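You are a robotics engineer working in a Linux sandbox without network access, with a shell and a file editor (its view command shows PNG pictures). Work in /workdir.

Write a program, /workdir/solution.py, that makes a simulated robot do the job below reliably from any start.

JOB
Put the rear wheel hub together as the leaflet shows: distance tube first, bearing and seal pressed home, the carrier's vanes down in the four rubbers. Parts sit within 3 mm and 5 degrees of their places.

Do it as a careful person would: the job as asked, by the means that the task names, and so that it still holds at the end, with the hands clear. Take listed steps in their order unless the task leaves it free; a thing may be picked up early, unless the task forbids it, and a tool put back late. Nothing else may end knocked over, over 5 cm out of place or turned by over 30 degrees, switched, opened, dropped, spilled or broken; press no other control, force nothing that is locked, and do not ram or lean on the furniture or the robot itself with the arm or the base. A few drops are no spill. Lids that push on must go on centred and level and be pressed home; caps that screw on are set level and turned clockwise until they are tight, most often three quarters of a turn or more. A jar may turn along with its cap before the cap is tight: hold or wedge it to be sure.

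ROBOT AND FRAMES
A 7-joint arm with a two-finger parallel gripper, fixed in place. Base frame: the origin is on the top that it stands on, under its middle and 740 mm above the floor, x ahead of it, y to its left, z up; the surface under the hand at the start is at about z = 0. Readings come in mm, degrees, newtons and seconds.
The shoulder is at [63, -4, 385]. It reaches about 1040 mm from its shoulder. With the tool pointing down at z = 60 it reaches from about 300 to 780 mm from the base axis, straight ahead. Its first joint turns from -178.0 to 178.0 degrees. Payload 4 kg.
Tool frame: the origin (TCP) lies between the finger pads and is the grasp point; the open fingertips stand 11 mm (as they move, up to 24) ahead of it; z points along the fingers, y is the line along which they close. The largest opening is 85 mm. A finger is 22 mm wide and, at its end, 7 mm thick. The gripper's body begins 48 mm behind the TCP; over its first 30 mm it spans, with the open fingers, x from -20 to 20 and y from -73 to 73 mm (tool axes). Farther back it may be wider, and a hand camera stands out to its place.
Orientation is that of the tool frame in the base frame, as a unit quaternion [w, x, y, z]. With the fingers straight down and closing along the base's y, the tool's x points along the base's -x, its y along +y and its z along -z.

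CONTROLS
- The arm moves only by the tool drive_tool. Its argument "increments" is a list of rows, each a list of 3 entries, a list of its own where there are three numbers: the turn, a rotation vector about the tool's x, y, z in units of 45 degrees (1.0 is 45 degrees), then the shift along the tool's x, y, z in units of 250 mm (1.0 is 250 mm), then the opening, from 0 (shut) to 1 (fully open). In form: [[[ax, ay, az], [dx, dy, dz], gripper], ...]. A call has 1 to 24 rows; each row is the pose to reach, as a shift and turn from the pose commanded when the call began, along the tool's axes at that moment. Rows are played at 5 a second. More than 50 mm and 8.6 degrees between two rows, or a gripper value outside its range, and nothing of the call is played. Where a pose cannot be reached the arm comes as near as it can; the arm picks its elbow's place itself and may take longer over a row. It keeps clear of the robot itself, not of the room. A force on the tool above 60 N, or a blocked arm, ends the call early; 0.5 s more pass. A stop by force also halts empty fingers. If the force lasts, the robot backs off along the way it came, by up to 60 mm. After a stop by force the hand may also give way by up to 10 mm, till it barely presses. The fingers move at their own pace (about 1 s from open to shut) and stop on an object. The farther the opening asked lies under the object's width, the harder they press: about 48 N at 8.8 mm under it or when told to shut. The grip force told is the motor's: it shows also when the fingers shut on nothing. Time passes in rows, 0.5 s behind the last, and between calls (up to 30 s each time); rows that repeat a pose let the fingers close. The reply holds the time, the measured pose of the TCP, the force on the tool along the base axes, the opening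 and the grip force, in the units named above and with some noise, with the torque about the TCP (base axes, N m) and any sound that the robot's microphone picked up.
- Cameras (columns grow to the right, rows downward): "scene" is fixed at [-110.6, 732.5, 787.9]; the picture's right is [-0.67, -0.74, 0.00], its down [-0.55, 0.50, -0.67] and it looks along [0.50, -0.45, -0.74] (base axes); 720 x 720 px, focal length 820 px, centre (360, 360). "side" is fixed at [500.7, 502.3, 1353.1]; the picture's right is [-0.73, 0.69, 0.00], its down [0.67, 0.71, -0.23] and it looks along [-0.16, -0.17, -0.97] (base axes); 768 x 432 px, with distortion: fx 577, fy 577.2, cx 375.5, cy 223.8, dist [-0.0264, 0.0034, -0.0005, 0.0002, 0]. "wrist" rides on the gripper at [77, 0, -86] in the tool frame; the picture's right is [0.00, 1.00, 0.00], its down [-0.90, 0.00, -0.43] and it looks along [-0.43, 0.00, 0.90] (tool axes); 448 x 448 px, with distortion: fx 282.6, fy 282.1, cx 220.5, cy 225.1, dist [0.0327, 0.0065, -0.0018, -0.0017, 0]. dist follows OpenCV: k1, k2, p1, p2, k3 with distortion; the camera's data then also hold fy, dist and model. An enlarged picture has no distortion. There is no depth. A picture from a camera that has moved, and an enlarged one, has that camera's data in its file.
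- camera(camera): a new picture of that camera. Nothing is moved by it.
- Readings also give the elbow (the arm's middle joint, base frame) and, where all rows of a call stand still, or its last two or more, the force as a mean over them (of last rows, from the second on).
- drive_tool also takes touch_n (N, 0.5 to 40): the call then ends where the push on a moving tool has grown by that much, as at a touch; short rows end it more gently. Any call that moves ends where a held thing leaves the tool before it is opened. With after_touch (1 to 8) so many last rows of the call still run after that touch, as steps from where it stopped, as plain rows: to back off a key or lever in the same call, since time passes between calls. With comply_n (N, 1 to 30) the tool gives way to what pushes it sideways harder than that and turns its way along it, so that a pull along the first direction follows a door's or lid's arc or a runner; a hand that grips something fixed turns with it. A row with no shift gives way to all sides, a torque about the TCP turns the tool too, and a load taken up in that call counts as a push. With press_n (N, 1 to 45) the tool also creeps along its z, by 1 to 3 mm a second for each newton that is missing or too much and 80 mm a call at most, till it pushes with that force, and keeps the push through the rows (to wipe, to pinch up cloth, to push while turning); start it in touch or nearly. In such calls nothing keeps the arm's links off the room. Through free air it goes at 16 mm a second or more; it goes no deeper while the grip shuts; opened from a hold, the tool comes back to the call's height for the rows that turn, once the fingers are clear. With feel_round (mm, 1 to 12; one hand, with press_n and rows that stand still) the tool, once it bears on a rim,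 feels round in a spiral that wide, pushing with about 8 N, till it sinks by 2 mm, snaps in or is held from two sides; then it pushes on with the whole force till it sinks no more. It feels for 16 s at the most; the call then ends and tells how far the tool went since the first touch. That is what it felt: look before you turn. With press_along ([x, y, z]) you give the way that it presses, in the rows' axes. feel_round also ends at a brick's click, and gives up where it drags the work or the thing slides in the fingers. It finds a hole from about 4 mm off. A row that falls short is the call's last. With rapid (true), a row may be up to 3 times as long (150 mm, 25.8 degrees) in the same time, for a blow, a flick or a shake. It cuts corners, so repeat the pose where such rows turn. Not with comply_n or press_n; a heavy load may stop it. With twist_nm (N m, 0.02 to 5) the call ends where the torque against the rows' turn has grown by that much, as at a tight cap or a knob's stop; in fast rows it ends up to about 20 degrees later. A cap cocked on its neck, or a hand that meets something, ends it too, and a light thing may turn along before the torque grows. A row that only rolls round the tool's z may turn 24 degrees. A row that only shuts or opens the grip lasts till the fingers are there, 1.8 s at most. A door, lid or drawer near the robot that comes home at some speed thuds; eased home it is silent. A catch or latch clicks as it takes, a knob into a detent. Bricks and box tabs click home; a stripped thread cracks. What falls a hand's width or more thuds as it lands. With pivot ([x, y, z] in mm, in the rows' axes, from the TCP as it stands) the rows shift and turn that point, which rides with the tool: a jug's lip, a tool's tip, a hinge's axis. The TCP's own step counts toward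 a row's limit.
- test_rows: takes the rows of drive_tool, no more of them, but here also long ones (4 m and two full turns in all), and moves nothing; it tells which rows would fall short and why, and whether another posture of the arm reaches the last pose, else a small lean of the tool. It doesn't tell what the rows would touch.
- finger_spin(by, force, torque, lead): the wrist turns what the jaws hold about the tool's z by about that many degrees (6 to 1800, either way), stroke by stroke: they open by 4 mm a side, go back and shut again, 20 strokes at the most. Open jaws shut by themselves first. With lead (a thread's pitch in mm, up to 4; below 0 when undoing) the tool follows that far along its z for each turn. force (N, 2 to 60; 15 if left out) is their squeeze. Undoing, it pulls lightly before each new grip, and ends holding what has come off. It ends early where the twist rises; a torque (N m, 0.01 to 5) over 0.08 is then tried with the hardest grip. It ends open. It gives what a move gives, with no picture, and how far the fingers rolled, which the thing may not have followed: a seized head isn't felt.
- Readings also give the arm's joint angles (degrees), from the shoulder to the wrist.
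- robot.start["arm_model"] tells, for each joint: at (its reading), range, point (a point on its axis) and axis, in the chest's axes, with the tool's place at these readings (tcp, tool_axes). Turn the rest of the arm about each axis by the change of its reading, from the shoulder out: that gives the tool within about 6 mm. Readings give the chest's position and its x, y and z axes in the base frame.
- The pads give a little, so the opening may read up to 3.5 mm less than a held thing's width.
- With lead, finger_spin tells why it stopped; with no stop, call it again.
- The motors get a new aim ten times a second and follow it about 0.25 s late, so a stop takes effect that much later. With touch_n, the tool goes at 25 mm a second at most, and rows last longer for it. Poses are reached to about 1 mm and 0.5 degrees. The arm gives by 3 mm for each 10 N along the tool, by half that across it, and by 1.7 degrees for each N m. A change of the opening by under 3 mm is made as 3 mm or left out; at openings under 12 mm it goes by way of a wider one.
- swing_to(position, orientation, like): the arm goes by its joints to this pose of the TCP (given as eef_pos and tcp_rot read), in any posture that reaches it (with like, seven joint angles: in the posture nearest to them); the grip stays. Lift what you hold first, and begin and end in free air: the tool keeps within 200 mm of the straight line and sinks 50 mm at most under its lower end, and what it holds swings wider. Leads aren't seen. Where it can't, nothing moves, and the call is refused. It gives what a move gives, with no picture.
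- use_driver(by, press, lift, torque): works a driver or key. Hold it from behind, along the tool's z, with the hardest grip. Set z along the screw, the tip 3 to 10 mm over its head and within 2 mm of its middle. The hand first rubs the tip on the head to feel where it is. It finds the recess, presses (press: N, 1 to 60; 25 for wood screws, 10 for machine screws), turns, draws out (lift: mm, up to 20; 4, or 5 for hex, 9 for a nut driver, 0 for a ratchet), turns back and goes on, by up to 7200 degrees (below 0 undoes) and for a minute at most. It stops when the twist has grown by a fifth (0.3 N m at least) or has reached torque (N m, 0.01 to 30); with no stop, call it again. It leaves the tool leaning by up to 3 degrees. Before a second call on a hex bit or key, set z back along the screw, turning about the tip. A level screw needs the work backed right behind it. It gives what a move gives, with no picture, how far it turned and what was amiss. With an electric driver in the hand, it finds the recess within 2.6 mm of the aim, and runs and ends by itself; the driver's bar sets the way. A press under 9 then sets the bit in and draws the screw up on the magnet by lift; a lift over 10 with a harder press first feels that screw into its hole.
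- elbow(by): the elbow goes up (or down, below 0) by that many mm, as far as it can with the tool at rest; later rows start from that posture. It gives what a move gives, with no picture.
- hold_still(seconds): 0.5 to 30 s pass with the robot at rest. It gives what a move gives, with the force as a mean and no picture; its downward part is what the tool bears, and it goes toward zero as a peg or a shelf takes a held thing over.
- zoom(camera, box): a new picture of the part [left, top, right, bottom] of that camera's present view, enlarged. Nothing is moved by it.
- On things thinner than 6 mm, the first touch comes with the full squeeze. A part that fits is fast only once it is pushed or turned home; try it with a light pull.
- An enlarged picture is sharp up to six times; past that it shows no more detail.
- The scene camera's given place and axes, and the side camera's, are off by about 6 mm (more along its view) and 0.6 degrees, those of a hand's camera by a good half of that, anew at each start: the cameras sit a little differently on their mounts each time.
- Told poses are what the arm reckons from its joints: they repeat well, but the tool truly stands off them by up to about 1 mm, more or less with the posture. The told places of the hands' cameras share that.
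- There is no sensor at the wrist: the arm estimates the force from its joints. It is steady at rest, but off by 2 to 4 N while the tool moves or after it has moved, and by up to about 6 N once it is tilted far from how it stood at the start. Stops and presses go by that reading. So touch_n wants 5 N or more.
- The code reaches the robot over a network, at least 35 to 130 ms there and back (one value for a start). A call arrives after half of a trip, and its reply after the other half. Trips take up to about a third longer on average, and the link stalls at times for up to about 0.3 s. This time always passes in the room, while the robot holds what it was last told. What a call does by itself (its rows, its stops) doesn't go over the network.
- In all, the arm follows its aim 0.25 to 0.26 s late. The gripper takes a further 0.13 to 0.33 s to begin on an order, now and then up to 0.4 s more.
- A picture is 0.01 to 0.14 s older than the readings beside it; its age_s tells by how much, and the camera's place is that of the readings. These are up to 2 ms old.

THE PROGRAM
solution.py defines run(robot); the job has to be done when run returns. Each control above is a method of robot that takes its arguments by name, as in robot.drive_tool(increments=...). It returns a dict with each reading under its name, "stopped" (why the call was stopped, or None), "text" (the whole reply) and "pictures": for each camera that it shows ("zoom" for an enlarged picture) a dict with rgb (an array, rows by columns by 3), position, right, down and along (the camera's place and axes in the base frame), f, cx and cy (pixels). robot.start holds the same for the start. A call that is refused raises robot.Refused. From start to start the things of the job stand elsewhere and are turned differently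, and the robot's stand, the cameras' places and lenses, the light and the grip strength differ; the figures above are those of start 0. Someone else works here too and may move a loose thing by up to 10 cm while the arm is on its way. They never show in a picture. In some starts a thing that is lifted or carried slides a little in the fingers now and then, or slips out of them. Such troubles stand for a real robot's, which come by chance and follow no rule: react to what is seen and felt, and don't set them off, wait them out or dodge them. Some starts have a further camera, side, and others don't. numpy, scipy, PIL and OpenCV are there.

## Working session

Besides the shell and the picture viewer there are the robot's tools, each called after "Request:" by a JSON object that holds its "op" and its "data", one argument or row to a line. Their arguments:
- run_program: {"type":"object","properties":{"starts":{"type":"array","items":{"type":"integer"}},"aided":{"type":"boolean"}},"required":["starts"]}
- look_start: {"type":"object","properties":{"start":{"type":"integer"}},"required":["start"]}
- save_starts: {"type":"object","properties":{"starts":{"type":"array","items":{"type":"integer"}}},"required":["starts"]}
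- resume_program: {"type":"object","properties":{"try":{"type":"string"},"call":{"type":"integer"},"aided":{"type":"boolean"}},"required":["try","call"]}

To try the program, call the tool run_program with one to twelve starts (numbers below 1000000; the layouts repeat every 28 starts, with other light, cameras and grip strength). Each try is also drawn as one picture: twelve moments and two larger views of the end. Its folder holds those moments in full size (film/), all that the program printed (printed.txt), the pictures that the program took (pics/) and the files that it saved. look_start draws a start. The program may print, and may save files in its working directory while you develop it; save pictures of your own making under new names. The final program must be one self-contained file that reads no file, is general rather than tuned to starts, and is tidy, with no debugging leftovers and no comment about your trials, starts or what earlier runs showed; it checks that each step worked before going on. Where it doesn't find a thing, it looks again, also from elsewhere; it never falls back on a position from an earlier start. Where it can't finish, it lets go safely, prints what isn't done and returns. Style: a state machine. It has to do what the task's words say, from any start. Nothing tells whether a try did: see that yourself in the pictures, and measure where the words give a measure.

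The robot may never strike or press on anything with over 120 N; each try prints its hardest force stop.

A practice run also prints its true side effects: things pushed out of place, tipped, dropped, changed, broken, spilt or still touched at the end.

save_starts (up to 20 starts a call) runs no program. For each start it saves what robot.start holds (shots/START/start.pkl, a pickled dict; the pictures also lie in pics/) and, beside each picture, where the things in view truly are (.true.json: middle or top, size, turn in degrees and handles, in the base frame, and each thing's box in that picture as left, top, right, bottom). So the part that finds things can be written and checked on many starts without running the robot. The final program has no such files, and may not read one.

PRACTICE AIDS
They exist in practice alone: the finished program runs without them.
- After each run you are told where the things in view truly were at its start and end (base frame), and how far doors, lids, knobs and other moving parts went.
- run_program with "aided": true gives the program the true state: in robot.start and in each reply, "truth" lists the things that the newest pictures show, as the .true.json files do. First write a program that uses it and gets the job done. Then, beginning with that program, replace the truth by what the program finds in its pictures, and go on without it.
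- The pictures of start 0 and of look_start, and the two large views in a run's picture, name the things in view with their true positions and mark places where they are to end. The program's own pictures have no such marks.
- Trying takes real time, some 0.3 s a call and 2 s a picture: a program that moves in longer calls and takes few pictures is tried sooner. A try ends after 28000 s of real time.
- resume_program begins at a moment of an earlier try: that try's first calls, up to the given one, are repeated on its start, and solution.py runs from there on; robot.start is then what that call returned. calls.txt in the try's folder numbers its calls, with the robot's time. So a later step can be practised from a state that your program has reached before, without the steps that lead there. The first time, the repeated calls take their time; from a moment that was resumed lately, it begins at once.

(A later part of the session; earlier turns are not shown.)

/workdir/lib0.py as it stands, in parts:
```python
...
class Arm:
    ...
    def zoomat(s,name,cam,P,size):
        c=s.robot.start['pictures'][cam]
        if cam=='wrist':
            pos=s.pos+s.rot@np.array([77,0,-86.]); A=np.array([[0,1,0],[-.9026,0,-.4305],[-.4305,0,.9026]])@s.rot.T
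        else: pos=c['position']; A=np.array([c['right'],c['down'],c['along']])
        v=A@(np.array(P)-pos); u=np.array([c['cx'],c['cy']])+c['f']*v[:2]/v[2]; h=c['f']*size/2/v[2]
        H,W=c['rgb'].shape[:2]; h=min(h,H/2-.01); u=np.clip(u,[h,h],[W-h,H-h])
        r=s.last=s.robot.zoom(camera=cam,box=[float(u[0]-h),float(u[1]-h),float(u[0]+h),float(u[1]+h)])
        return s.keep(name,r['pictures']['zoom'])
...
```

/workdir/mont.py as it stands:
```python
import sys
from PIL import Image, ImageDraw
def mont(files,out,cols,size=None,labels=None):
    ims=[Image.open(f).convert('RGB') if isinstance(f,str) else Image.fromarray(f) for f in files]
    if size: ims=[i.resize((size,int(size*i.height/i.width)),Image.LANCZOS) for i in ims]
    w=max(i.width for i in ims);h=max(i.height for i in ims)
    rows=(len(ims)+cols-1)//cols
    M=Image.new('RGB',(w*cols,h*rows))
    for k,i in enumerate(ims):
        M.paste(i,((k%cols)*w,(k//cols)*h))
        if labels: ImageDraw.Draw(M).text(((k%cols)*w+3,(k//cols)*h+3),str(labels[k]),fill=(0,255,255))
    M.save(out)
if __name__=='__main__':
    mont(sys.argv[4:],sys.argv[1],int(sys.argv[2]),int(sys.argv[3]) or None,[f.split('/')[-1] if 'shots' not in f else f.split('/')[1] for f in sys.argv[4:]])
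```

Request:
{"op": "run_program", "data": {
  "starts": [8],
  "aided": true
}}

```text
start 8: the program ran to its end; ended at 74 s after 72 calls; force stops 0; side effects: none; picture: runs/006_start8/film.png
truly, at the start (base frame, mm): rear wheel hub middle [509.0, 175.0, 39.0], turned 45.0 degrees; long distance tube middle [486.0, 21.0, 28.0], turned -31.0 degrees; sprocket carrier middle [626.0, 379.0, 27.0], turned -69.0 degrees; gold axle collar middle [585.0, -4.0, 13.0], turned 84.0 degrees; black damper rubber middle [363.0, 135.0, 14.0], turned -124.0 degrees; black damper rubber middle [325.0, -112.0, 14.0], turned -7.0 degrees; black damper rubber middle [401.0, -3.0, 14.0], turned -142.0 degrees; black damper rubber middle [313.0, 60.0, 14.0], turned -33.0 degrees; wheel bearing middle [608.0, 56.0, 6.0], turned 32.0 degrees; brown dust seal middle [677.0, 146.0, 5.0], turned 172.0 degrees; leaflet middle [306.0, 390.0, 133.0], turned 21.0 degrees
truly, at the end (base frame, mm): rear wheel hub middle [509.0, 175.0, 39.0], turned 45.0 degrees; long distance tube middle [486.0, 21.0, 28.0], turned -31.0 degrees; sprocket carrier middle [626.0, 379.0, 27.0], turned -69.0 degrees; gold axle collar middle [585.0, -4.0, 13.0], turned 84.0 degrees; black damper rubber middle [363.0, 135.0, 14.0], turned -124.0 degrees; black damper rubber middle [325.0, -112.0, 14.0], turned -7.0 degrees; black damper rubber middle [401.0, -3.0, 14.0], turned -142.0 degrees; black damper rubber middle [313.0, 60.0, 14.0], turned -33.0 degrees; wheel bearing middle [608.0, 56.0, 6.0], turned 32.0 degrees; brown dust seal middle [677.0, 146.0, 5.0], turned 172.0 degrees; white guide shoe middle [153.0, -195.0, 9.0], turned 135.0 degrees; black flange nut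 middle [81.0, -138.0, 7.0], turned 45.0 degrees; white guide shoe middle [117.0, -230.0, 9.0], turned 135.0 degrees; leaflet middle [306.0, 390.0, 133.0], turned 21.0 degrees
nded pose is now the measured one
bear t 38.4 pos [604.9, 56.2, 72.4] cmd [604.2  55.6  73.4] F [-0.6, 0.2, 0.6] T [0.03, -0.12, 0.04] w 85.1 0.1 q [11.9, 55.6, 10.9, 85.1, -14.0, 40.7, 10.6] None 
bear t 40.2 pos [575.4, 52.8, 64.9] cmd [575.7  52.7  65.2] F [0.0, 4.4, 2.0] T [-0.36, 0.1, -0.27] w 85.1 0.1 q [0.8, 50.9, -6.9, 118.3, -18.2, -15.4, 20.3] None 
collar t 41.8 pos [580.3, -4.1, 79.6] cmd [581.2  -4.   80.4] F [-0.2, -0.5, 0.3] T [-0.01, 0.11, 0.09] w 85.1 0.0 q [3.5, 52.4, 6.7, 91.1, -8.7, 37.2, 7.2] None 
collar t 44.3 pos [553.1, -3.3, 71.4] cmd [552.5  -3.8  72.2] F [1.1, 3.3, 1.8] T [-0.26, 0.3, -0.16] w 85.1 0.1 q [-3.3, 48.9, -4.0, 123.1, -9.5, -17.6, 10.5] None 
tube t 45.8 pos [482.7, 21.1, 107.3] cmd [482.2  20.8 107.4] F [-0.4, 1.5, -0.6] T [-0.15, -0.12, 0.0] w 85.1 0.1 q [7.0, 41.9, 6.4, 111.6, -9.8, 26.9, 9.3] None 
tube t 47.6 pos [453.6, 19.4, 99.3] cmd [453.6  19.4  99.2] F [-0.6, 2.3, 0.5] T [-0.09, -0.06, -0.06] w 85.1 0.0 q [-3.4, 43.6, -7.7, 141.6, -8.6, -30.9, 10.0] None 
SHORT t 49.8 pos [430.7, 13.4, 94.8] cmd [368.5  -2.7  83.2] F [0.1, 3.2, 1.0] T [-0.16, 0.13, -0.17] w 85.1 0.1 q [-24.1, 52.8, -36.4, 145.0, -35.4, -45.7, 40.9] None 
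rub t 49.8 pos [430.7, 13.4, 94.8] cmd [430.7  13.4  94.8] F [0.1, 3.2, 1.0] T [-0.16, 0.13, -0.17] w 85.1 0.1 q [-24.1, 52.8, -36.4, 145.0, -35.4, -45.7, 40.9] None 
rub t 52.2 pos [401.6, -3.2, 90.6] cmd [401.5  -3.   90.5] F [-0.6, 0.3, 2.7] T [0.15, 0.0, 0.01] w 85.1 0.0 q [21.1, 43.2, 30.3, 127.8, -58.1, 24.1, 57.2] None 
rub t 55.1 pos [401.8, -3.1, 90.3] cmd [401.   -2.5  90.5] F [-0.2, 0.7, 2.1] T [-0.07, -0.2, 0.07] w 85.1 0.0 q [6.0, 40.3, 9.0, 127.1, -23.9, 14.3, 113.9] None 
rub t 60.8 pos [401.5, -3.5, 90.2] cmd [401.   -3.5  90.5] F [-2.0, 1.7, 0.2] T [-0.28, -0.21, 0.12] w 85.1 0.1 q [33.0, 49.8, 49.0, 128.1, -70.8, 37.8, -20.5] None 
rub t 63.1 pos [400.8, -2.7, 90.3] cmd [400.6  -3.2  90.5] F [0.6, 0.4, 0.4] T [0.12, -0.06, 0.09] w 85.1 0.1 q [38.2, 54.5, 57.7, 128.4, -74.9, 45.5, -77.1] None 
rub t 69.0 pos [401.7, -2.8, 90.8] cmd [401.4  -2.7  90.5] F [-1.1, 2.9, 1.5] T [-0.26, -0.37, -0.07] w 85.1 0.0 q [15.0, 41.4, 21.6, 127.5, -48.0, 19.3, 85.5] None 
 t 72.7 pos [245.2, -0.8, 354.9] cmd [245.2  -0.  355. ] F [0.2, 0.5, 0.1] T [-0.02, 0.07, -0.04] w 85.1 0.0 q [38.4, -17.8, 28.0, 129.1, 9.0, 66.6, -15.1] None 
 t 74.2 pos [334.6, -0.6, 305.6] cmd [333.5  -0.  305.9] F [0.2, 2.4, 1.0] T [-0.31, -0.1, 0.21] w 85.1 0.2 q [30.8, 20.5, 40.8, 110.1, -9.9, 74.3, 15.1] None
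```

```bash
cd /workdir; R=$(ls -d runs/* | tail -1); echo $R; cut -c1-220 $R/printed.txt;  python3 mont.py t/a.png 4 448 $R/car{0,1,2}.png $R/carc{0,1,2}.png $R/seal?.png $R/bear?.png $R/collar?.png $R/tube?.png $R/base?.png;  python3 mont.py t/b.png 3 600 $R/rub?.png
```

```text
runs/006_start8
hub t 1.7 pos [501.6, 180.2, 164.2] cmd [501.9 180.7 164.5] F [-0.5, -0.3, 1.3] T [0.2, -0.13, 0.05] w 85.1 0.1 q [10.0, 41.5, -18.9, 98.2, 18.4, 43.4, 103.2] None 
hub t 4.2 pos [510.2, 184.1, 164.9] cmd [510.4 184.  164.5] F [0.9, 2.6, 0.8] T [-0.33, 0.11, 0.27] w 85.1 0.0 q [20.5, 40.6, -2.4, 96.5, 2.2, 43.2, 57.3] None 
hub t 6.7 pos [517.3, 179.2, 164.7] cmd [517.5 178.3 164.5] F [-0.3, 1.8, 0.9] T [-0.04, -0.11, -0.02] w 85.1 0.1 q [29.5, 41.2, 13.1, 96.0, -12.5, 44.3, 10.6] None 
hub t 9.1 pos [515.4, 169.3, 164.4] cmd [516.1 169.3 164.5] F [-0.6, 1.5, 1.6] T [-0.17, -0.17, 0.14] w 85.1 0.1 q [38.8, 42.8, 29.6, 97.9, -27.8, 46.7, -35.3] None 
hub t 11.6 pos [507.2, 166.4, 164.0] cmd [507.6 166.  164.5] F [2.3, 2.5, -0.7] T [-0.18, 0.24, -0.02] w 85.1 0.1 q [48.4, 46.4, 45.5, 100.0, -41.1, 51.6, -83.9] None 
hub t 16.1 pos [478.2, 163.4, 159.5] cmd [478.7 163.2 159.2] F [0.0, 3.6, 1.7] T [-0.36, 0.12, -0.17] w 85.1 0.1 q [18.3, 32.6, -3.8, 130.7, -12.8, -8.9, 13.5] None 
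hub t 17.8 pos [478.4, 163.5, 260.2] cmd [478.7 163.2 259.2] F [-0.5, 1.6, 1.9] T [-0.12, 0.14, -0.09] w 85.1 0.1 q [27.6, 16.9, 8.0, 125.2, -11.7, 12.9, 11.6] None 
hub t 20.1 pos [546.7, 189.9, 155.2] cmd [547.1 189.8 155.7] F [1.1, 0.4, 0.3] T [0.12, 0.08, 0.09] w 85.1 0.1 q [24.9, 58.3, 8.2, 62.5, -6.2, 79.7, 4.2] None 
hub t 24.0 pos [520.6, 144.9, 159.3] cmd [520.8 144.7 159.2] F [-0.3, 1.6, -0.1] T [-0.17, 0.05, 0.13] w 85.1 0.0 q [-16.9, 51.4, -32.3, 92.0, 0.1, 48.6, 105.1] None 
car t 27.5 pos [640.5, 388.8, 152.5] cmd [640.7 388.9 152.6] F [1.0, 1.7, -0.6] T [-0.22, 0.01, 0.02] w 85.1 0.0 q [35.2, 69.2, 5.7, 33.9, -5.3, 77.2, 2.0] None 
SHORT t 28.9 pos [647.1, 392.8, 149.0] cmd [678.9 414.4 134.5] F [-0.8, 2.0, 0.6] T [-0.3, -0.12, 0.1] w 85.1 0.0 q [34.2, 79.6, 6.0, 10.7, -5.8, 93.8, 0.6] None 
car t 28.9 pos [647.1, 392.8, 149.0] cmd [647.1 392.8 149. ] F [-0.8, 2.0, 0.6] T [-0.3, -0.12, 0.1] w 85.1 0.0 q [34.2, 79.6, 6.0, 10.7, -5.8, 93.8, 0.6] None 
SHORT t 30.5 pos [646.8, 393.2, 148.9] cmd [686.9 419.8 100.4] F [-0.9, 2.4, 0.1] T [-0.28, -0.13, 0.2] w 85.1 0.1 q [34.0, 83.0, 8.1, 2.9, -7.9, 98.8, 0.1] None 
car t 30.5 pos [646.8, 393.2, 148.9] cmd [646.8 393.2 148.9] F [-0.9, 2.4, 0.1] T [-0.28, -0.13, 0.2] w 85.1 0.1 q [34.0, 83.0, 8.1, 2.9, -7.9, 98.8, 0.1] None 
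SHORT t 35.1 pos [673.0, 148.4, 10.0] cmd [673.3 145.1  72.4] F [-0.6, 5.6, 11.6] T [-0.05, 0.52, 0.3] w 86.5 3.8 q [17.7, 69.9, 10.2, 62.4, -13.8, 48.4, 8.4] None , 1.0]]
seal t 35.1 pos [673.0, 148.4, 10.0] cmd [673.  148.4  10. ] F [-0.6, 5.6, 11.6] T [-0.05, 0.52, 0.3] w 86.5 3.8 q [17.7, 69.9, 10.2, 62.4, -13.8, 48.4, 8.4] None , 1.0]]
SHORT t 36.2 pos [681.2, 144.9, 22.3] cmd [701.4 151.8  67.7] F [0.3, 2.6, 0.9] T [-0.27, -0.06, 0.12] w 85.1 0.1 q [16.7, 76.4, 11.8, 43.7, -12.4, 69.0, 5.4] stopped in row 2: the held thing left the tool; the commanded
seal t 36.2 pos [681.2, 144.9, 22.3] cmd [681.2 144.9  22.3] F [0.3, 2.6, 0.9] T [-0.27, -0.06, 0.12] w 85.1 0.1 q [16.7, 76.4, 11.8, 43.7, -12.4, 69.0, 5.4] stopped in row 2: the held thing left the tool; the commanded 
bear t 38.4 pos [604.9, 56.2, 72.4] cmd [604.2  55.6  73.4] F [-0.6, 0.2, 0.6] T [0.03, -0.12, 0.04] w 85.1 0.1 q [11.9, 55.6, 10.9, 85.1, -14.0, 40.7, 10.6] None 
bear t 40.2 pos [575.4, 52.8, 64.9] cmd [575.7  52.7  65.2] F [0.0, 4.4, 2.0] T [-0.36, 0.1, -0.27] w 85.1 0.1 q [0.8, 50.9, -6.9, 118.3, -18.2, -15.4, 20.3] None 
collar t 41.8 pos [580.3, -4.1, 79.6] cmd [581.2  -4.   80.4] F [-0.2, -0.5, 0.3] T [-0.01, 0.11, 0.09] w 85.1 0.0 q [3.5, 52.4, 6.7, 91.1, -8.7, 37.2, 7.2] None 
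collar t 44.3 pos [553.1, -3.3, 71.4] cmd [552.5  -3.8  72.2] F [1.1, 3.3, 1.8] T [-0.26, 0.3, -0.16] w 85.1 0.1 q [-3.3, 48.9, -4.0, 123.1, -9.5, -17.6, 10.5] None 
tube t 45.8 pos [482.7, 21.1, 107.3] cmd [482.2  20.8 107.4] F [-0.4, 1.5, -0.6] T [-0.15, -0.12, 0.0] w 85.1 0.1 q [7.0, 41.9, 6.4, 111.6, -9.8, 26.9, 9.3] None 
tube t 47.6 pos [453.6, 19.4, 99.3] cmd [453.6  19.4  99.2] F [-0.6, 2.3, 0.5] T [-0.09, -0.06, -0.06] w 85.1 0.0 q [-3.4, 43.6, -7.7, 141.6, -8.6, -30.9, 10.0] None 
SHORT t 49.8 pos [430.7, 13.4, 94.8] cmd [368.5  -2.7  83.2] F [0.1, 3.2, 1.0] T [-0.16, 0.13, -0.17] w 85.1 0.1 q [-24.1, 52.8, -36.4, 145.0, -35.4, -45.7, 40.9] None 
rub t 49.8 pos [430.7, 13.4, 94.8] cmd [430.7  13.4  94.8] F [0.1, 3.2, 1.0] T [-0.16, 0.13, -0.17] w 85.1 0.1 q [-24.1, 52.8, -36.4, 145.0, -35.4, -45.7, 40.9] None 
rub t 52.2 pos [401.6, -3.2, 90.6] cmd [401.5  -3.   90.5] F [-0.6, 0.3, 2.7] T [0.15, 0.0, 0.01] w 85.1 0.0 q [21.1, 43.2, 30.3, 127.8, -58.1, 24.1, 57.2] None 
rub t 55.1 pos [401.8, -3.1, 90.3] cmd [401.   -2.5  90.5] F [-0.2, 0.7, 2.1] T [-0.07, -0.2, 0.07] w 85.1 0.0 q [6.0, 40.3, 9.0, 127.1, -23.9, 14.3, 113.9] None 
rub t 60.8 pos [401.5, -3.5, 90.2] cmd [401.   -3.5  90.5] F [-2.0, 1.7, 0.2] T [-0.28, -0.21, 0.12] w 85.1 0.1 q [33.0, 49.8, 49.0, 128.1, -70.8, 37.8, -20.5] None 
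rub t 63.1 pos [400.8, -2.7, 90.3] cmd [400.6  -3.2  90.5] F [0.6, 0.4, 0.4] T [0.12, -0.06, 0.09] w 85.1 0.1 q [38.2, 54.5, 57.7, 128.4, -74.9, 45.5, -77.1] None 
rub t 69.0 pos [401.7, -2.8, 90.8] cmd [401.4  -2.7  90.5] F [-1.1, 2.9, 1.5] T [-0.26, -0.37, -0.07] w 85.1 0.0 q [15.0, 41.4, 21.6, 127.5, -48.0, 19.3, 85.5] None 
 t 72.7 pos [245.2, -0.8, 354.9] cmd [245.2  -0.  355. ] F [0.2, 0.5, 0.1] T [-0.02, 0.07, -0.04] w 85.1 0.0 q [38.4, -17.8, 28.0, 129.1, 9.0, 66.6, -15.1] None 
 t 74.2 pos [334.6, -0.6, 305.6] cmd [333.5  -0.  305.9] F [0.2, 2.4, 1.0] T [-0.31, -0.1, 0.21] w 85.1 0.2 q [30.8, 20.5, 40.8, 110.1, -9.9, 74.3, 15.1] None 
```

View /workdir/t/a.png

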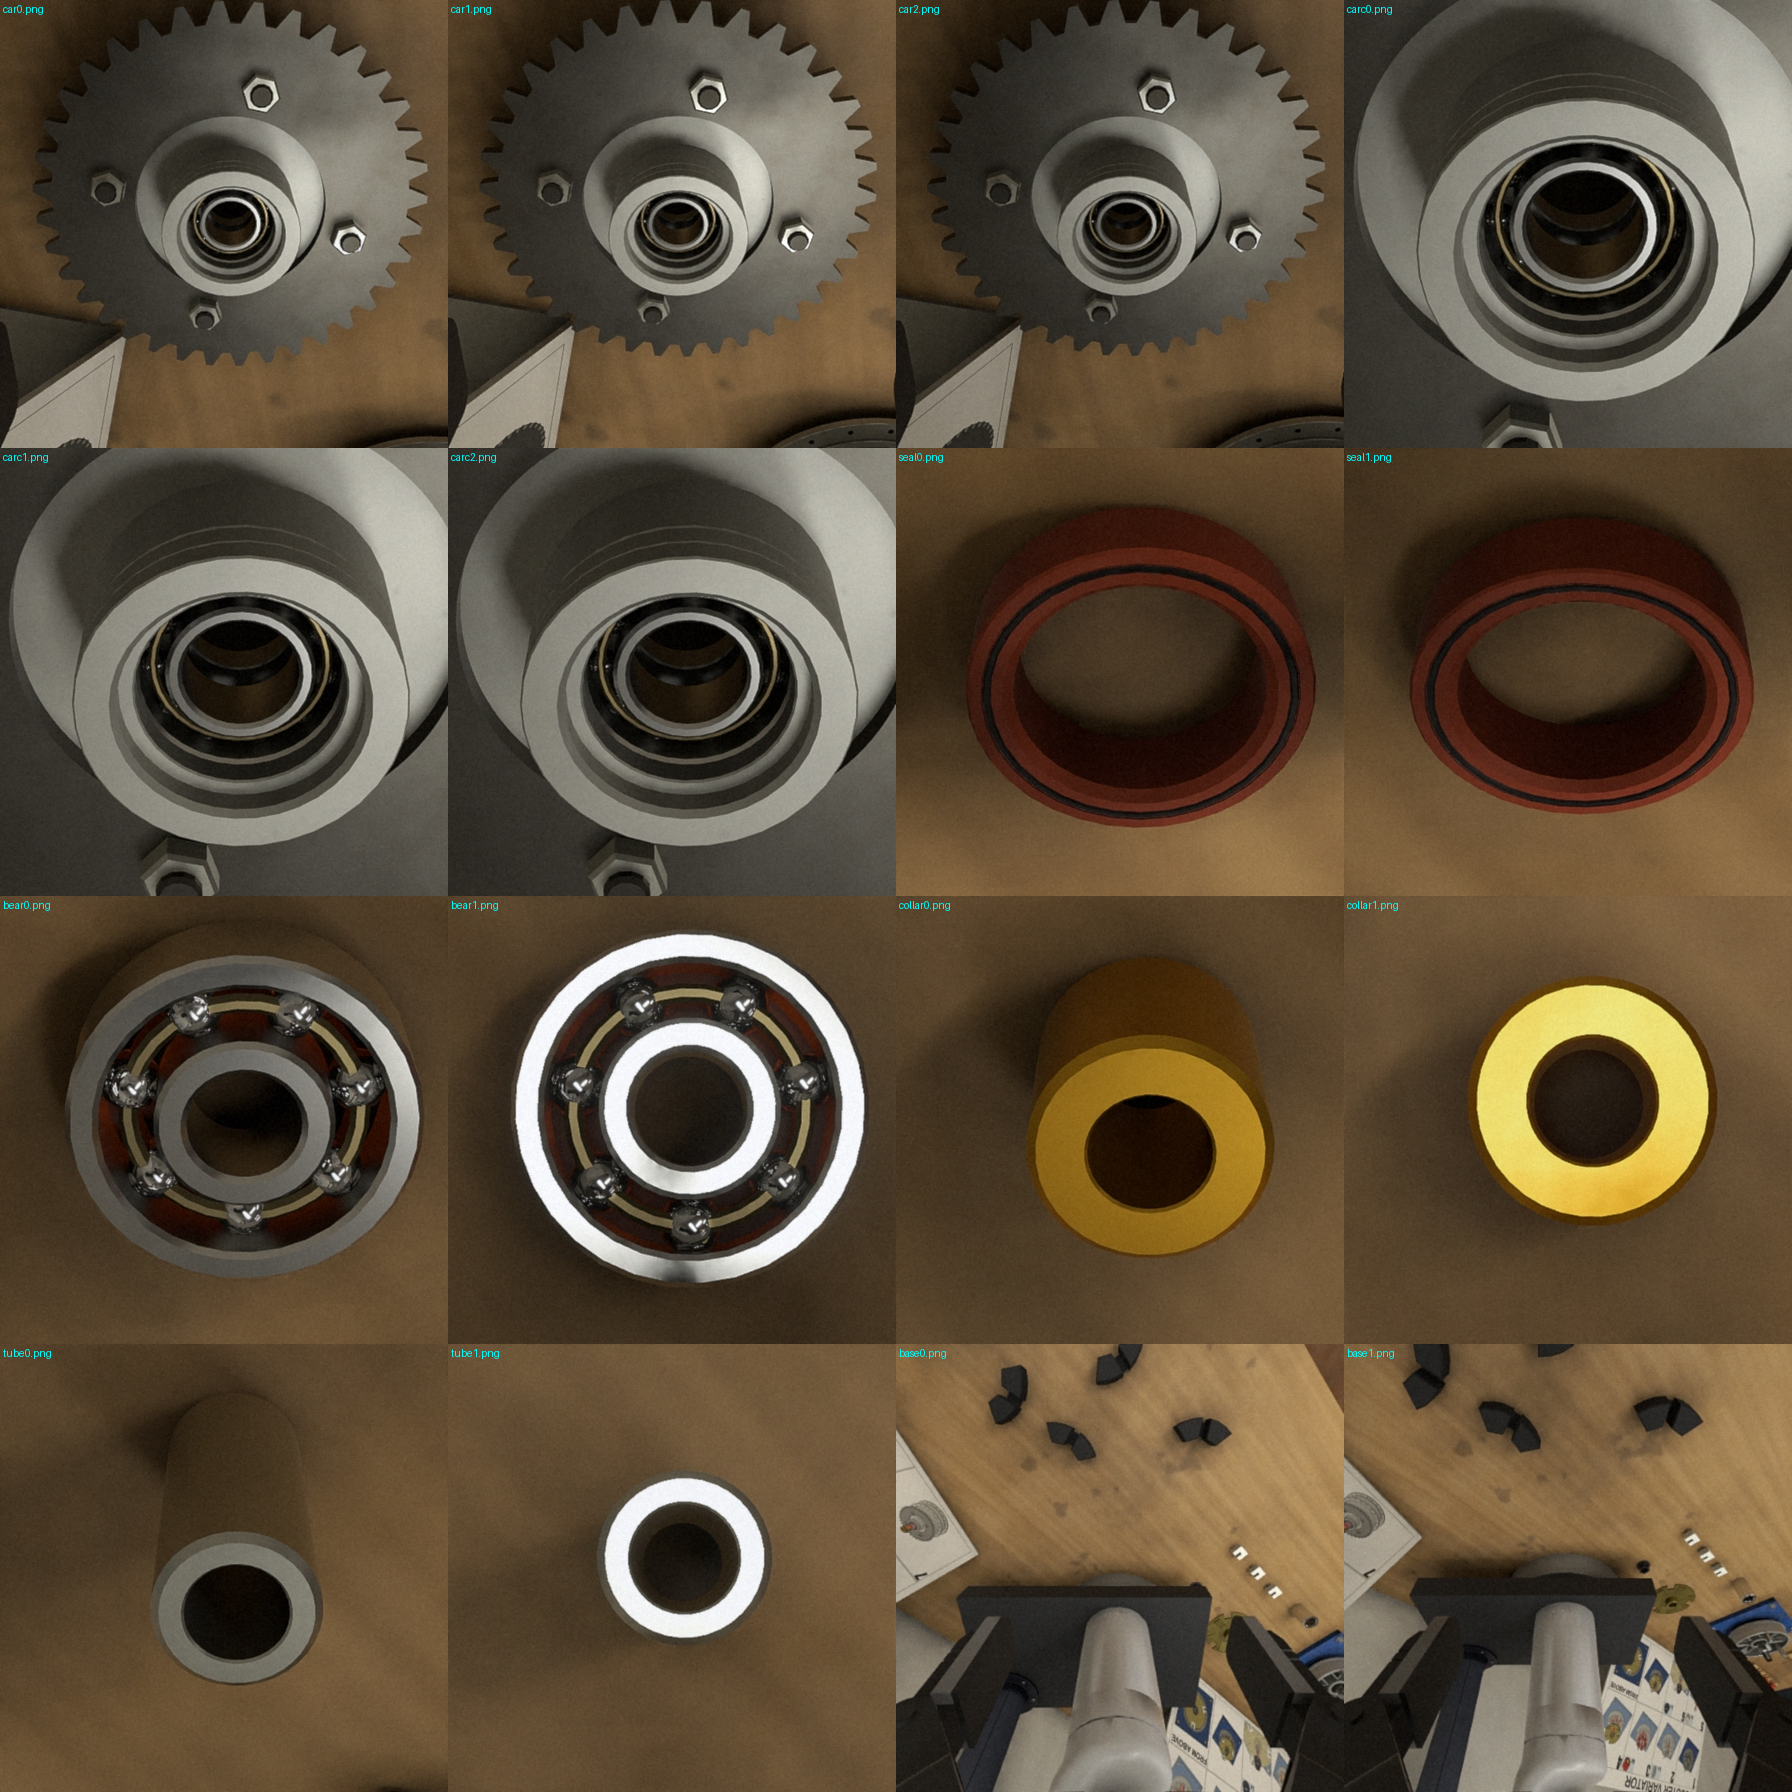

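View /workdir/t/b.png

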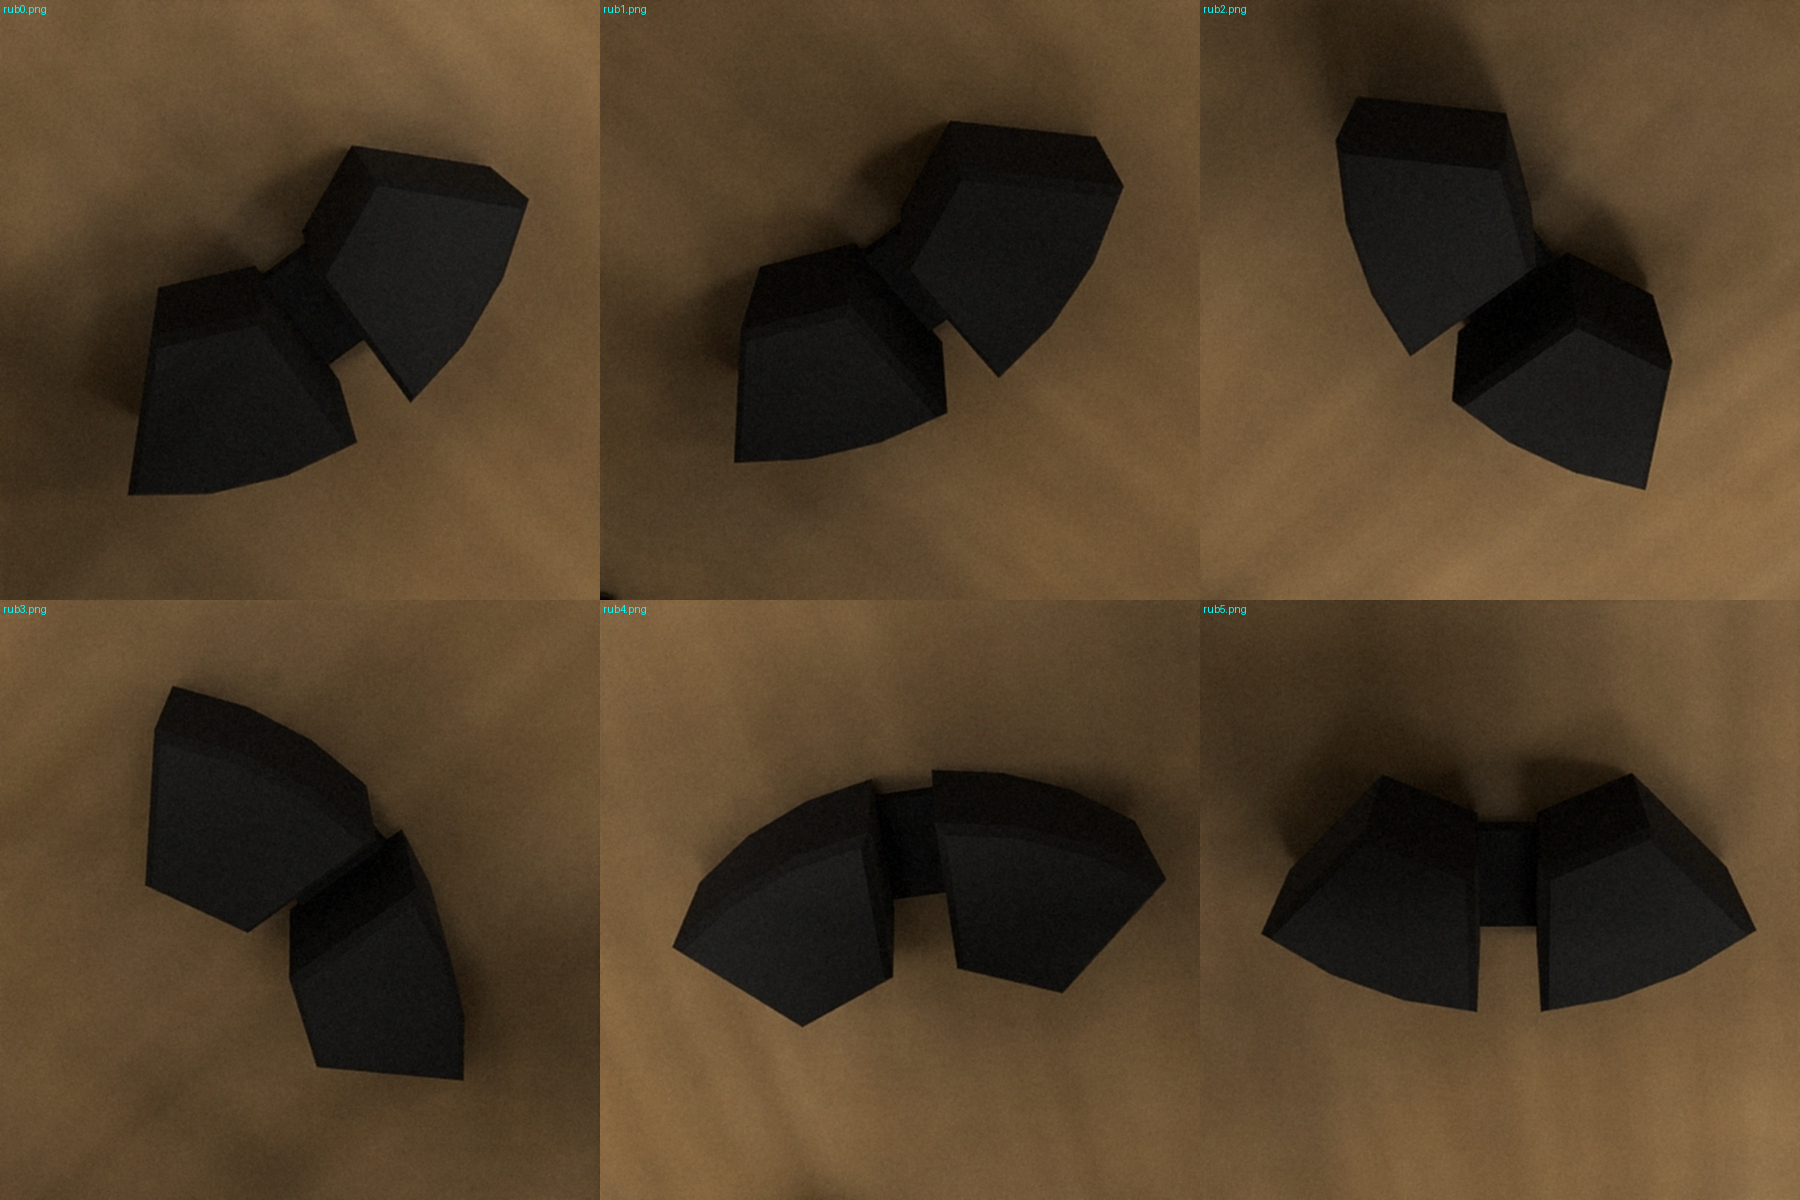

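```bash
cd /workdir; cat > meas.py <<'E'
import numpy as np, pickle, cv2
from PIL import Image
from scipy.spatial.transform import Rotation as Rot
from scipy.ndimage import map_coordinates, gaussian_filter
from scipy.optimize import least_squares
class V:
    def __init__(s,f):
        d=pickle.load(open(f+'.pkl','rb')); p=d['pic']; s.d=d; s.rgb=np.array(Image.open(f+'.png')); s.name=f
        s.c0=np.array(p['position'],float); A=np.array([p['right'],p['down'],p['along']],float); u,_,vt=np.linalg.svd(A); s.A0=u@vt
        s.f=p['f']; s.fy=p.get('fy',p['f']); s.cx=p['cx']; s.cy=p['cy']; s.dist=p.get('dist'); s.set(np.zeros(6))
        s.g=gaussian_filter(np.log(s.rgb.astype(float).mean(2)+10),0.7)
    def set(s,e):
        s.c=s.c0+s.A0.T@e[:3]; s.A=Rot.from_rotvec(e[3:6],degrees=True).as_matrix()@s.A0
    def pr(s,P):
        v=(np.asarray(P,float)-s.c)@s.A.T; x=v[...,0]/v[...,2]; y=v[...,1]/v[...,2]
        if s.dist is not None:
            k1,k2,p1,p2,k3=s.dist; r=x*x+y*y; k=1+k1*r+k2*r*r
            x,y=x*k+2*p1*x*y+p2*(r+2*x*x),y*k+p1*(r+2*y*y)+2*p2*x*y
        return np.stack([s.f*x+s.cx-.5,s.fy*y+s.cy-.5],-1)
    def back(s,u,z):
        d=s.A.T@np.array([(u[0]+.5-s.cx)/s.f,(u[1]+.5-s.cy)/s.fy,1]); return s.c+d*(z-s.c[2])/d[2]
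    def rect(s,c,z,half,res,yaw=0):
        t=np.arange(-half,half+res/2,res); X,Y=np.meshgrid(t,-t); a=np.radians(yaw)
        u=s.pr(np.stack([c[0]+X*np.cos(a)-Y*np.sin(a),c[1]+X*np.sin(a)+Y*np.cos(a),0*X+z],-1)).astype(np.float32)
        return cv2.remap(s.rgb,u[...,0],u[...,1],cv2.INTER_CUBIC)
    def edges(s,P,N,rng,pol):
        # P points, N unit normals (3d), rng mm ; returns image targets
        t=np.linspace(-rng,rng,41); u=s.pr(P[:,None]+N[:,None]*t[None,:,None])
        I=map_coordinates(s.g,[u[...,1],u[...,0]],order=3,mode='nearest'); G=np.gradient(I,axis=1)*pol
        k=np.clip(G.argmax(1),1,39); i=np.arange(len(P)); a,b,c=G[i,k-1],G[i,k],G[i,k+1]
        o=np.clip((a-c)/(2*(a-2*b+c)-1e-12),-1,1); d=t[k]+o*(t[1]-t[0])
        uu=s.pr(P+N*d[:,None]); ok=(uu>3).all(1)&(uu<s.rgb.shape[0]-4).all(1)&(k>1)&(k<39)&(b/(t[1]-t[0])>.15)
        return uu,ok
    def backs(s,u,z):
        d=np.c_[(u[:,0]+.5-s.cx)/s.f,(u[:,1]+.5-s.cy)/s.fy,np.ones(len(u))]@s.A; return s.c+d*((z-s.c[2])/d[:,2])[:,None]
def grid(im,half,res,step=10,zoom=1):
    im=im.copy()
    for v in np.arange(-(half//step)*step,half+.1,step):
        k=int(round((v+half)/res)); 
        if 0<=k<im.shape[0]:
            im[k,::4]=(0,255,255) if v else (255,0,0); im[::4,k]=(0,255,255) if v else (255,0,0)
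    return im
E
cat > t/m1.py <<'E'
import sys; sys.path.insert(0,'.')
from meas import *; from mont import mont
R='runs/006_start8/'
print(V(R+'hub0').d)
mont([grid(V(R+f'hub{k}').rect([509,175],78,75,.25),75,.25) for k in (0,2,4,5,6,7)],'t/a.png',3)
E
python3 t/m1.py
```

```text
{'pic': {'position': array([441.7, 227.2, 248.8]), 'right': array([ 0.6254,  0.7803, -0.0012]), 'down': array([ 0.7042, -0.5638,  0.4317]), 'along': array([ 0.3362, -0.2708, -0.902 ]), 'f': 528.5, 'cx': 221.4, 'cy': 223.4, 'age_s': 0.105}, 'eef': [501.6, 180.2, 164.2], 'rot': [0.0, 0.332, 0.943, -0.001]}
```

View /workdir/t/a.png

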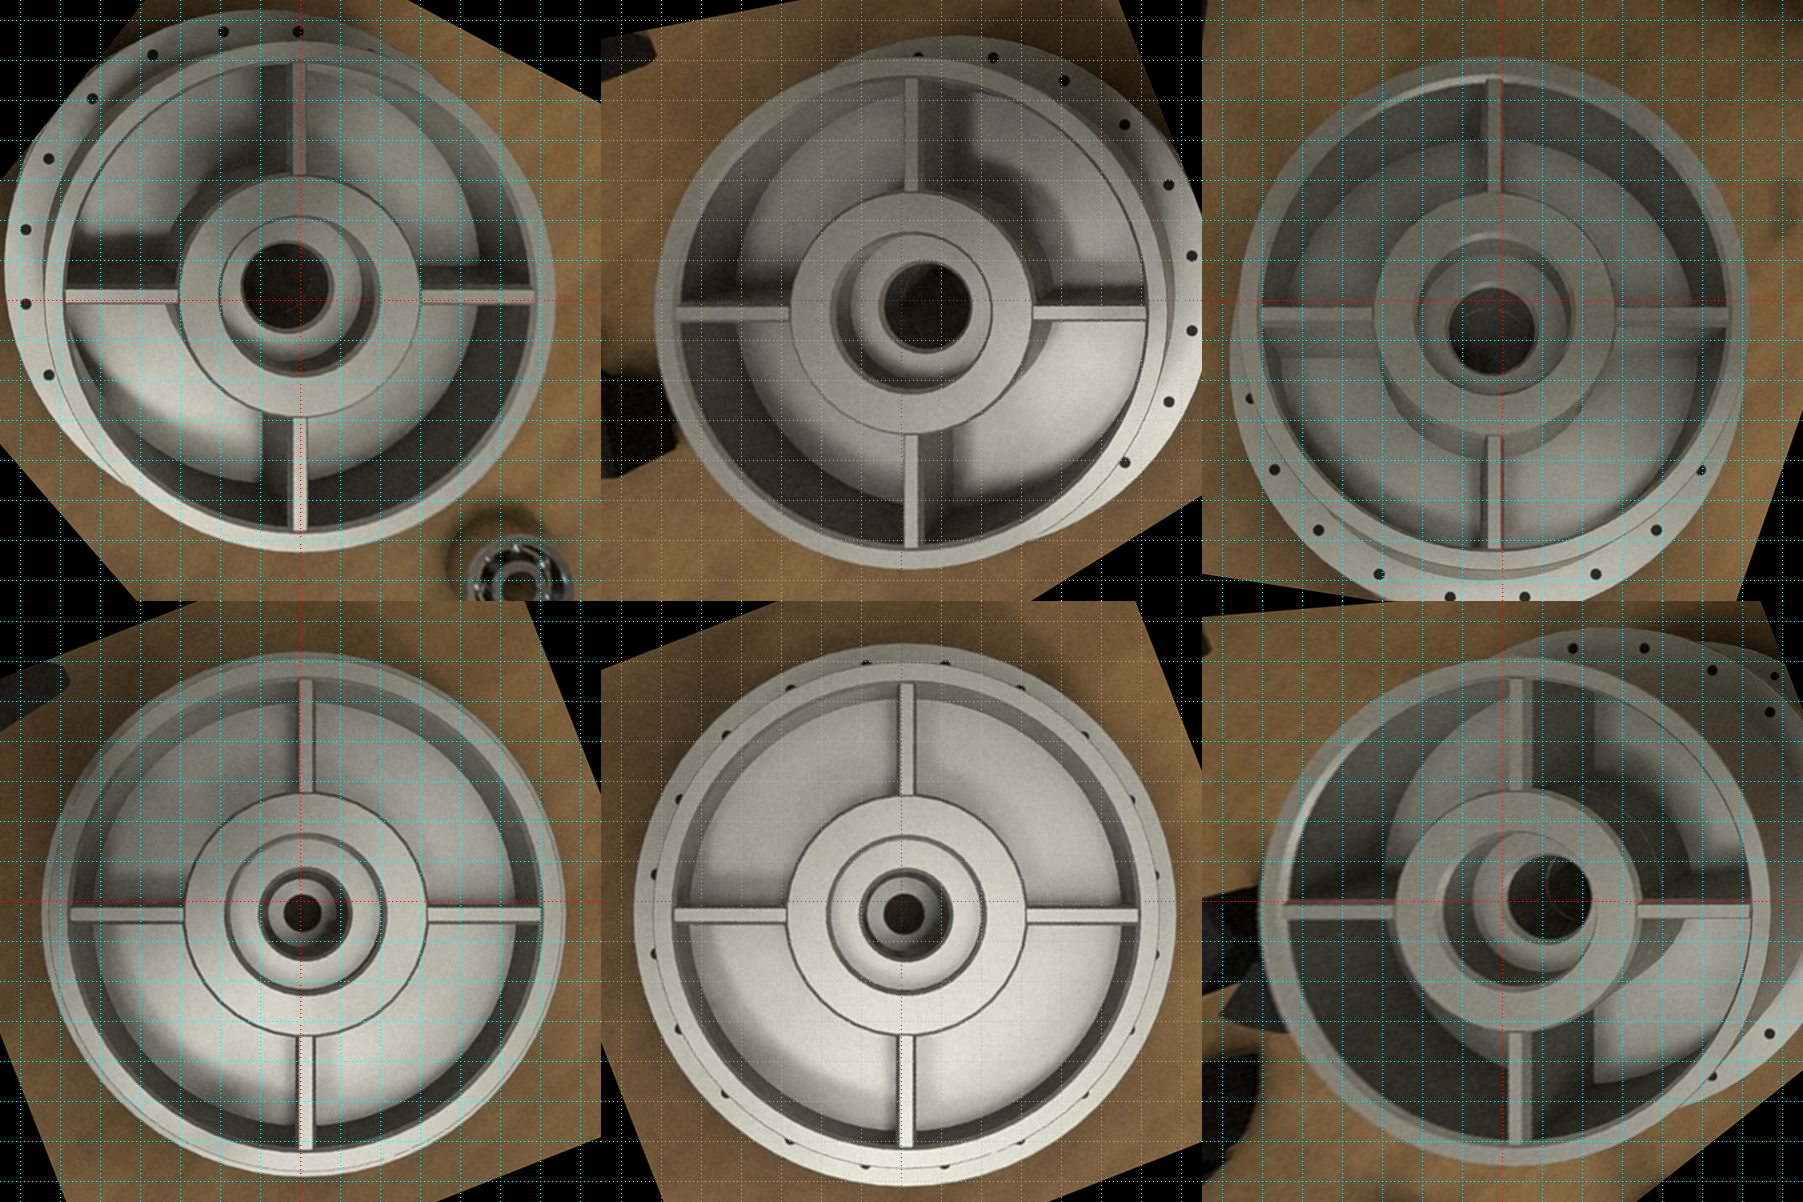

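```bash
cd /workdir; cat > t/m2.py <<'E'
import sys; sys.path.insert(0,'.')
from meas import *; from mont import mont
R='runs/006_start8/'
views=[V(R+f'hub{k}') for k in range(9)]+[V(R+f'hubc{k}') for k in range(9)]
th=np.radians(np.arange(0,360,3)+1); U=np.c_[np.cos(th),np.sin(th),0*th]
off=np.abs((np.degrees(th)+45)%90-45)>8
# per-view centre
cen=[]
for v in views[:9]:
    best=None
    for dx in np.arange(-6,6.1,.5):
        for dy in np.arange(-6,6.1,.5):
            c=np.array([509+dx,175+dy,78]); s=0
            for r,p in((30,-1),(20,1)):
                a=v.pr(c+U*(r+.4)); b=v.pr(c+U*(r-.4))
                s+=p*np.sum(np.clip(map_coordinates(v.g,a.T[::-1],order=1)-map_coordinates(v.g,b.T[::-1],order=1),-.1,.1))
            if best is None or s>best[0]: best=(s,c)
    cen.append(best[1])
print(np.array(cen)[:,:2])
cen=cen*2
C=[(30,78,-1),(20,78,1),(58.7,78,1),(11.8,66,1)]
x=np.r_[np.zeros(6),509,175,[c[0] for c in C],78,78,66]
def geo(x): return [(x[8],x[12]),(x[9],x[12]),(x[10],78),(x[11],x[14])]
for it in range(4):
    obs=[]
    for v,c in zip(views,cen):
        if it: v.set(x[:6]); c=[x[6],x[7]]
        for j,((r,z),(_,_,p)) in enumerate(zip(geo(x),C)):
            if it==0 and j==3: continue
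            u,ok=v.edges(np.array([c[0],c[1],z])+U[off]*r,U[off],.9 if it<2 else .6,p); obs.append((v,j,u[ok]))
    def res(x,sep=False):
        o=[]
        for v in views: v.set(x[:6])
        for v,j,u in obs:
            r,z=geo(x)[j]; P=v.backs(u,z); o.append(np.hypot(P[:,0]-x[6],P[:,1]-x[7])-r)
        return o if sep else np.r_[np.concatenate(o),x[5]*1,(x[13]-78),(x[14]-66)*.01,(x[11]-11.8)*.01]
    x=least_squares(res,x,loss='soft_l1',f_scale=.1).x; print(x.round(2),np.median(abs(res(x))))
np.save('t/e8.npy',x)
for v in views[:9]:
    o=[(j,u) for w,j,u in obs if w is v or w.name==v.name.replace('hub','hubc')]
    def r2(c):
        oo=[]
        for w,j,u in obs:
            if w is v or w.name==v.name.replace('hub','hubc'):
                r,z=geo(x)[j]; P=w.backs(u,z+c[2]); oo.append(np.hypot(P[:,0]-x[6]-c[0],P[:,1]-x[7]-c[1])-r)
        return np.concatenate(oo)
    s=least_squares(r2,np.zeros(3),loss='soft_l1',f_scale=.1); print(v.name,s.x.round(2),np.median(abs(s.fun)).round(3))
E
python3 t/m2.py
```

```text
[[508.5 176.5]
 [511.  175.5]
 [512.  172. ]
 [509.5 170.5]
 [507.  171. ]
 [510.5 172. ]
 [510.  171.5]
 [513.  172.5]
 [510.  175. ]]
[-1.6900e+00  2.8500e+00  6.4200e+00 -4.4000e-01  5.0000e-02 -4.1000e-01
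  5.0893e+02  1.7319e+02  2.9210e+01  1.9770e+01  5.7360e+01  1.1800e+01
  7.7020e+01  7.8000e+01  6.6000e+01] 0.15445799564718854
[-1.6500e+00  2.4000e+00  7.8800e+00 -3.6000e-01  7.0000e-02 -6.3000e-01
  5.0891e+02  1.7321e+02  2.9030e+01  1.9730e+01  5.7130e+01  1.1800e+01
  7.6850e+01  7.8000e+01  6.6020e+01] 0.1471145953292794
[-1.6200e+00  2.3100e+00  8.5600e+00 -3.5000e-01  7.0000e-02 -6.6000e-01
  5.0891e+02  1.7323e+02  2.8940e+01  1.9680e+01  5.7000e+01  1.1890e+01
  7.6770e+01  7.8000e+01  6.5710e+01] 0.12045315873677342
[-1.6000e+00  2.2800e+00  9.0900e+00 -3.4000e-01  8.0000e-02 -6.9000e-01
  5.0891e+02  1.7323e+02  2.8870e+01  1.9630e+01  5.6910e+01  1.1930e+01
  7.6730e+01  7.8000e+01  6.5530e+01] 0.11337087224850961
runs/006_start8/hub0 [ 0.26  0.05 -0.43] 0.068
runs/006_start8/hub1 [ 0.01 -0.02 -0.05] 0.149
runs/006_start8/hub2 [ 0.08 -0.09 -0.  ] 0.068
runs/006_start8/hub3 [ 0.12 -0.04  0.14] 0.053
runs/006_start8/hub4 [ 0.16 -0.04  0.16] 0.102
runs/006_start8/hub5 [-0.3  -0.07 -0.18] 0.12
runs/006_start8/hub6 [ 0.  0. -0.] 0.038
runs/006_start8/hub7 [ 0.19 -0.07  0.13] 0.149
runs/006_start8/hub8 [-0.22 -0.02 -0.45] 0.145
```

```bash
cd /workdir; cat > t/m3.py <<'E'
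import sys; sys.path.insert(0,'.')
from meas import *; from mont import mont
R='runs/006_start8/'
x=np.load('t/e8.npy')
ims=[]
for n,c,z in (('bear1',[608,56],12),('seal0',[677,146],9),('collar1',[585,-4],25),('tube1',[486,21],55),('bear0',[608,56],12),('seal1',[677,146],9)):
    v=V(R+n); v.set(x[:6]); print(n,v.c); ims.append(grid(v.rect(c,z,24,.08),24,.08,5))
mont(ims,'t/a.png',3)
E
python3 t/m3.py
```

```text
bear1 [605.08222111  56.46103791 165.70831845]
seal0 [741.24379005 163.881759    88.2627047 ]
collar1 [583.22004333  -2.60261245 172.11116603]
tube1 [483.35618388  20.73297778 200.01631916]
bear0 [675.09852637  63.51624556 149.98224294]
seal1 [760.4898243  163.70167815  89.5911054 ]
```

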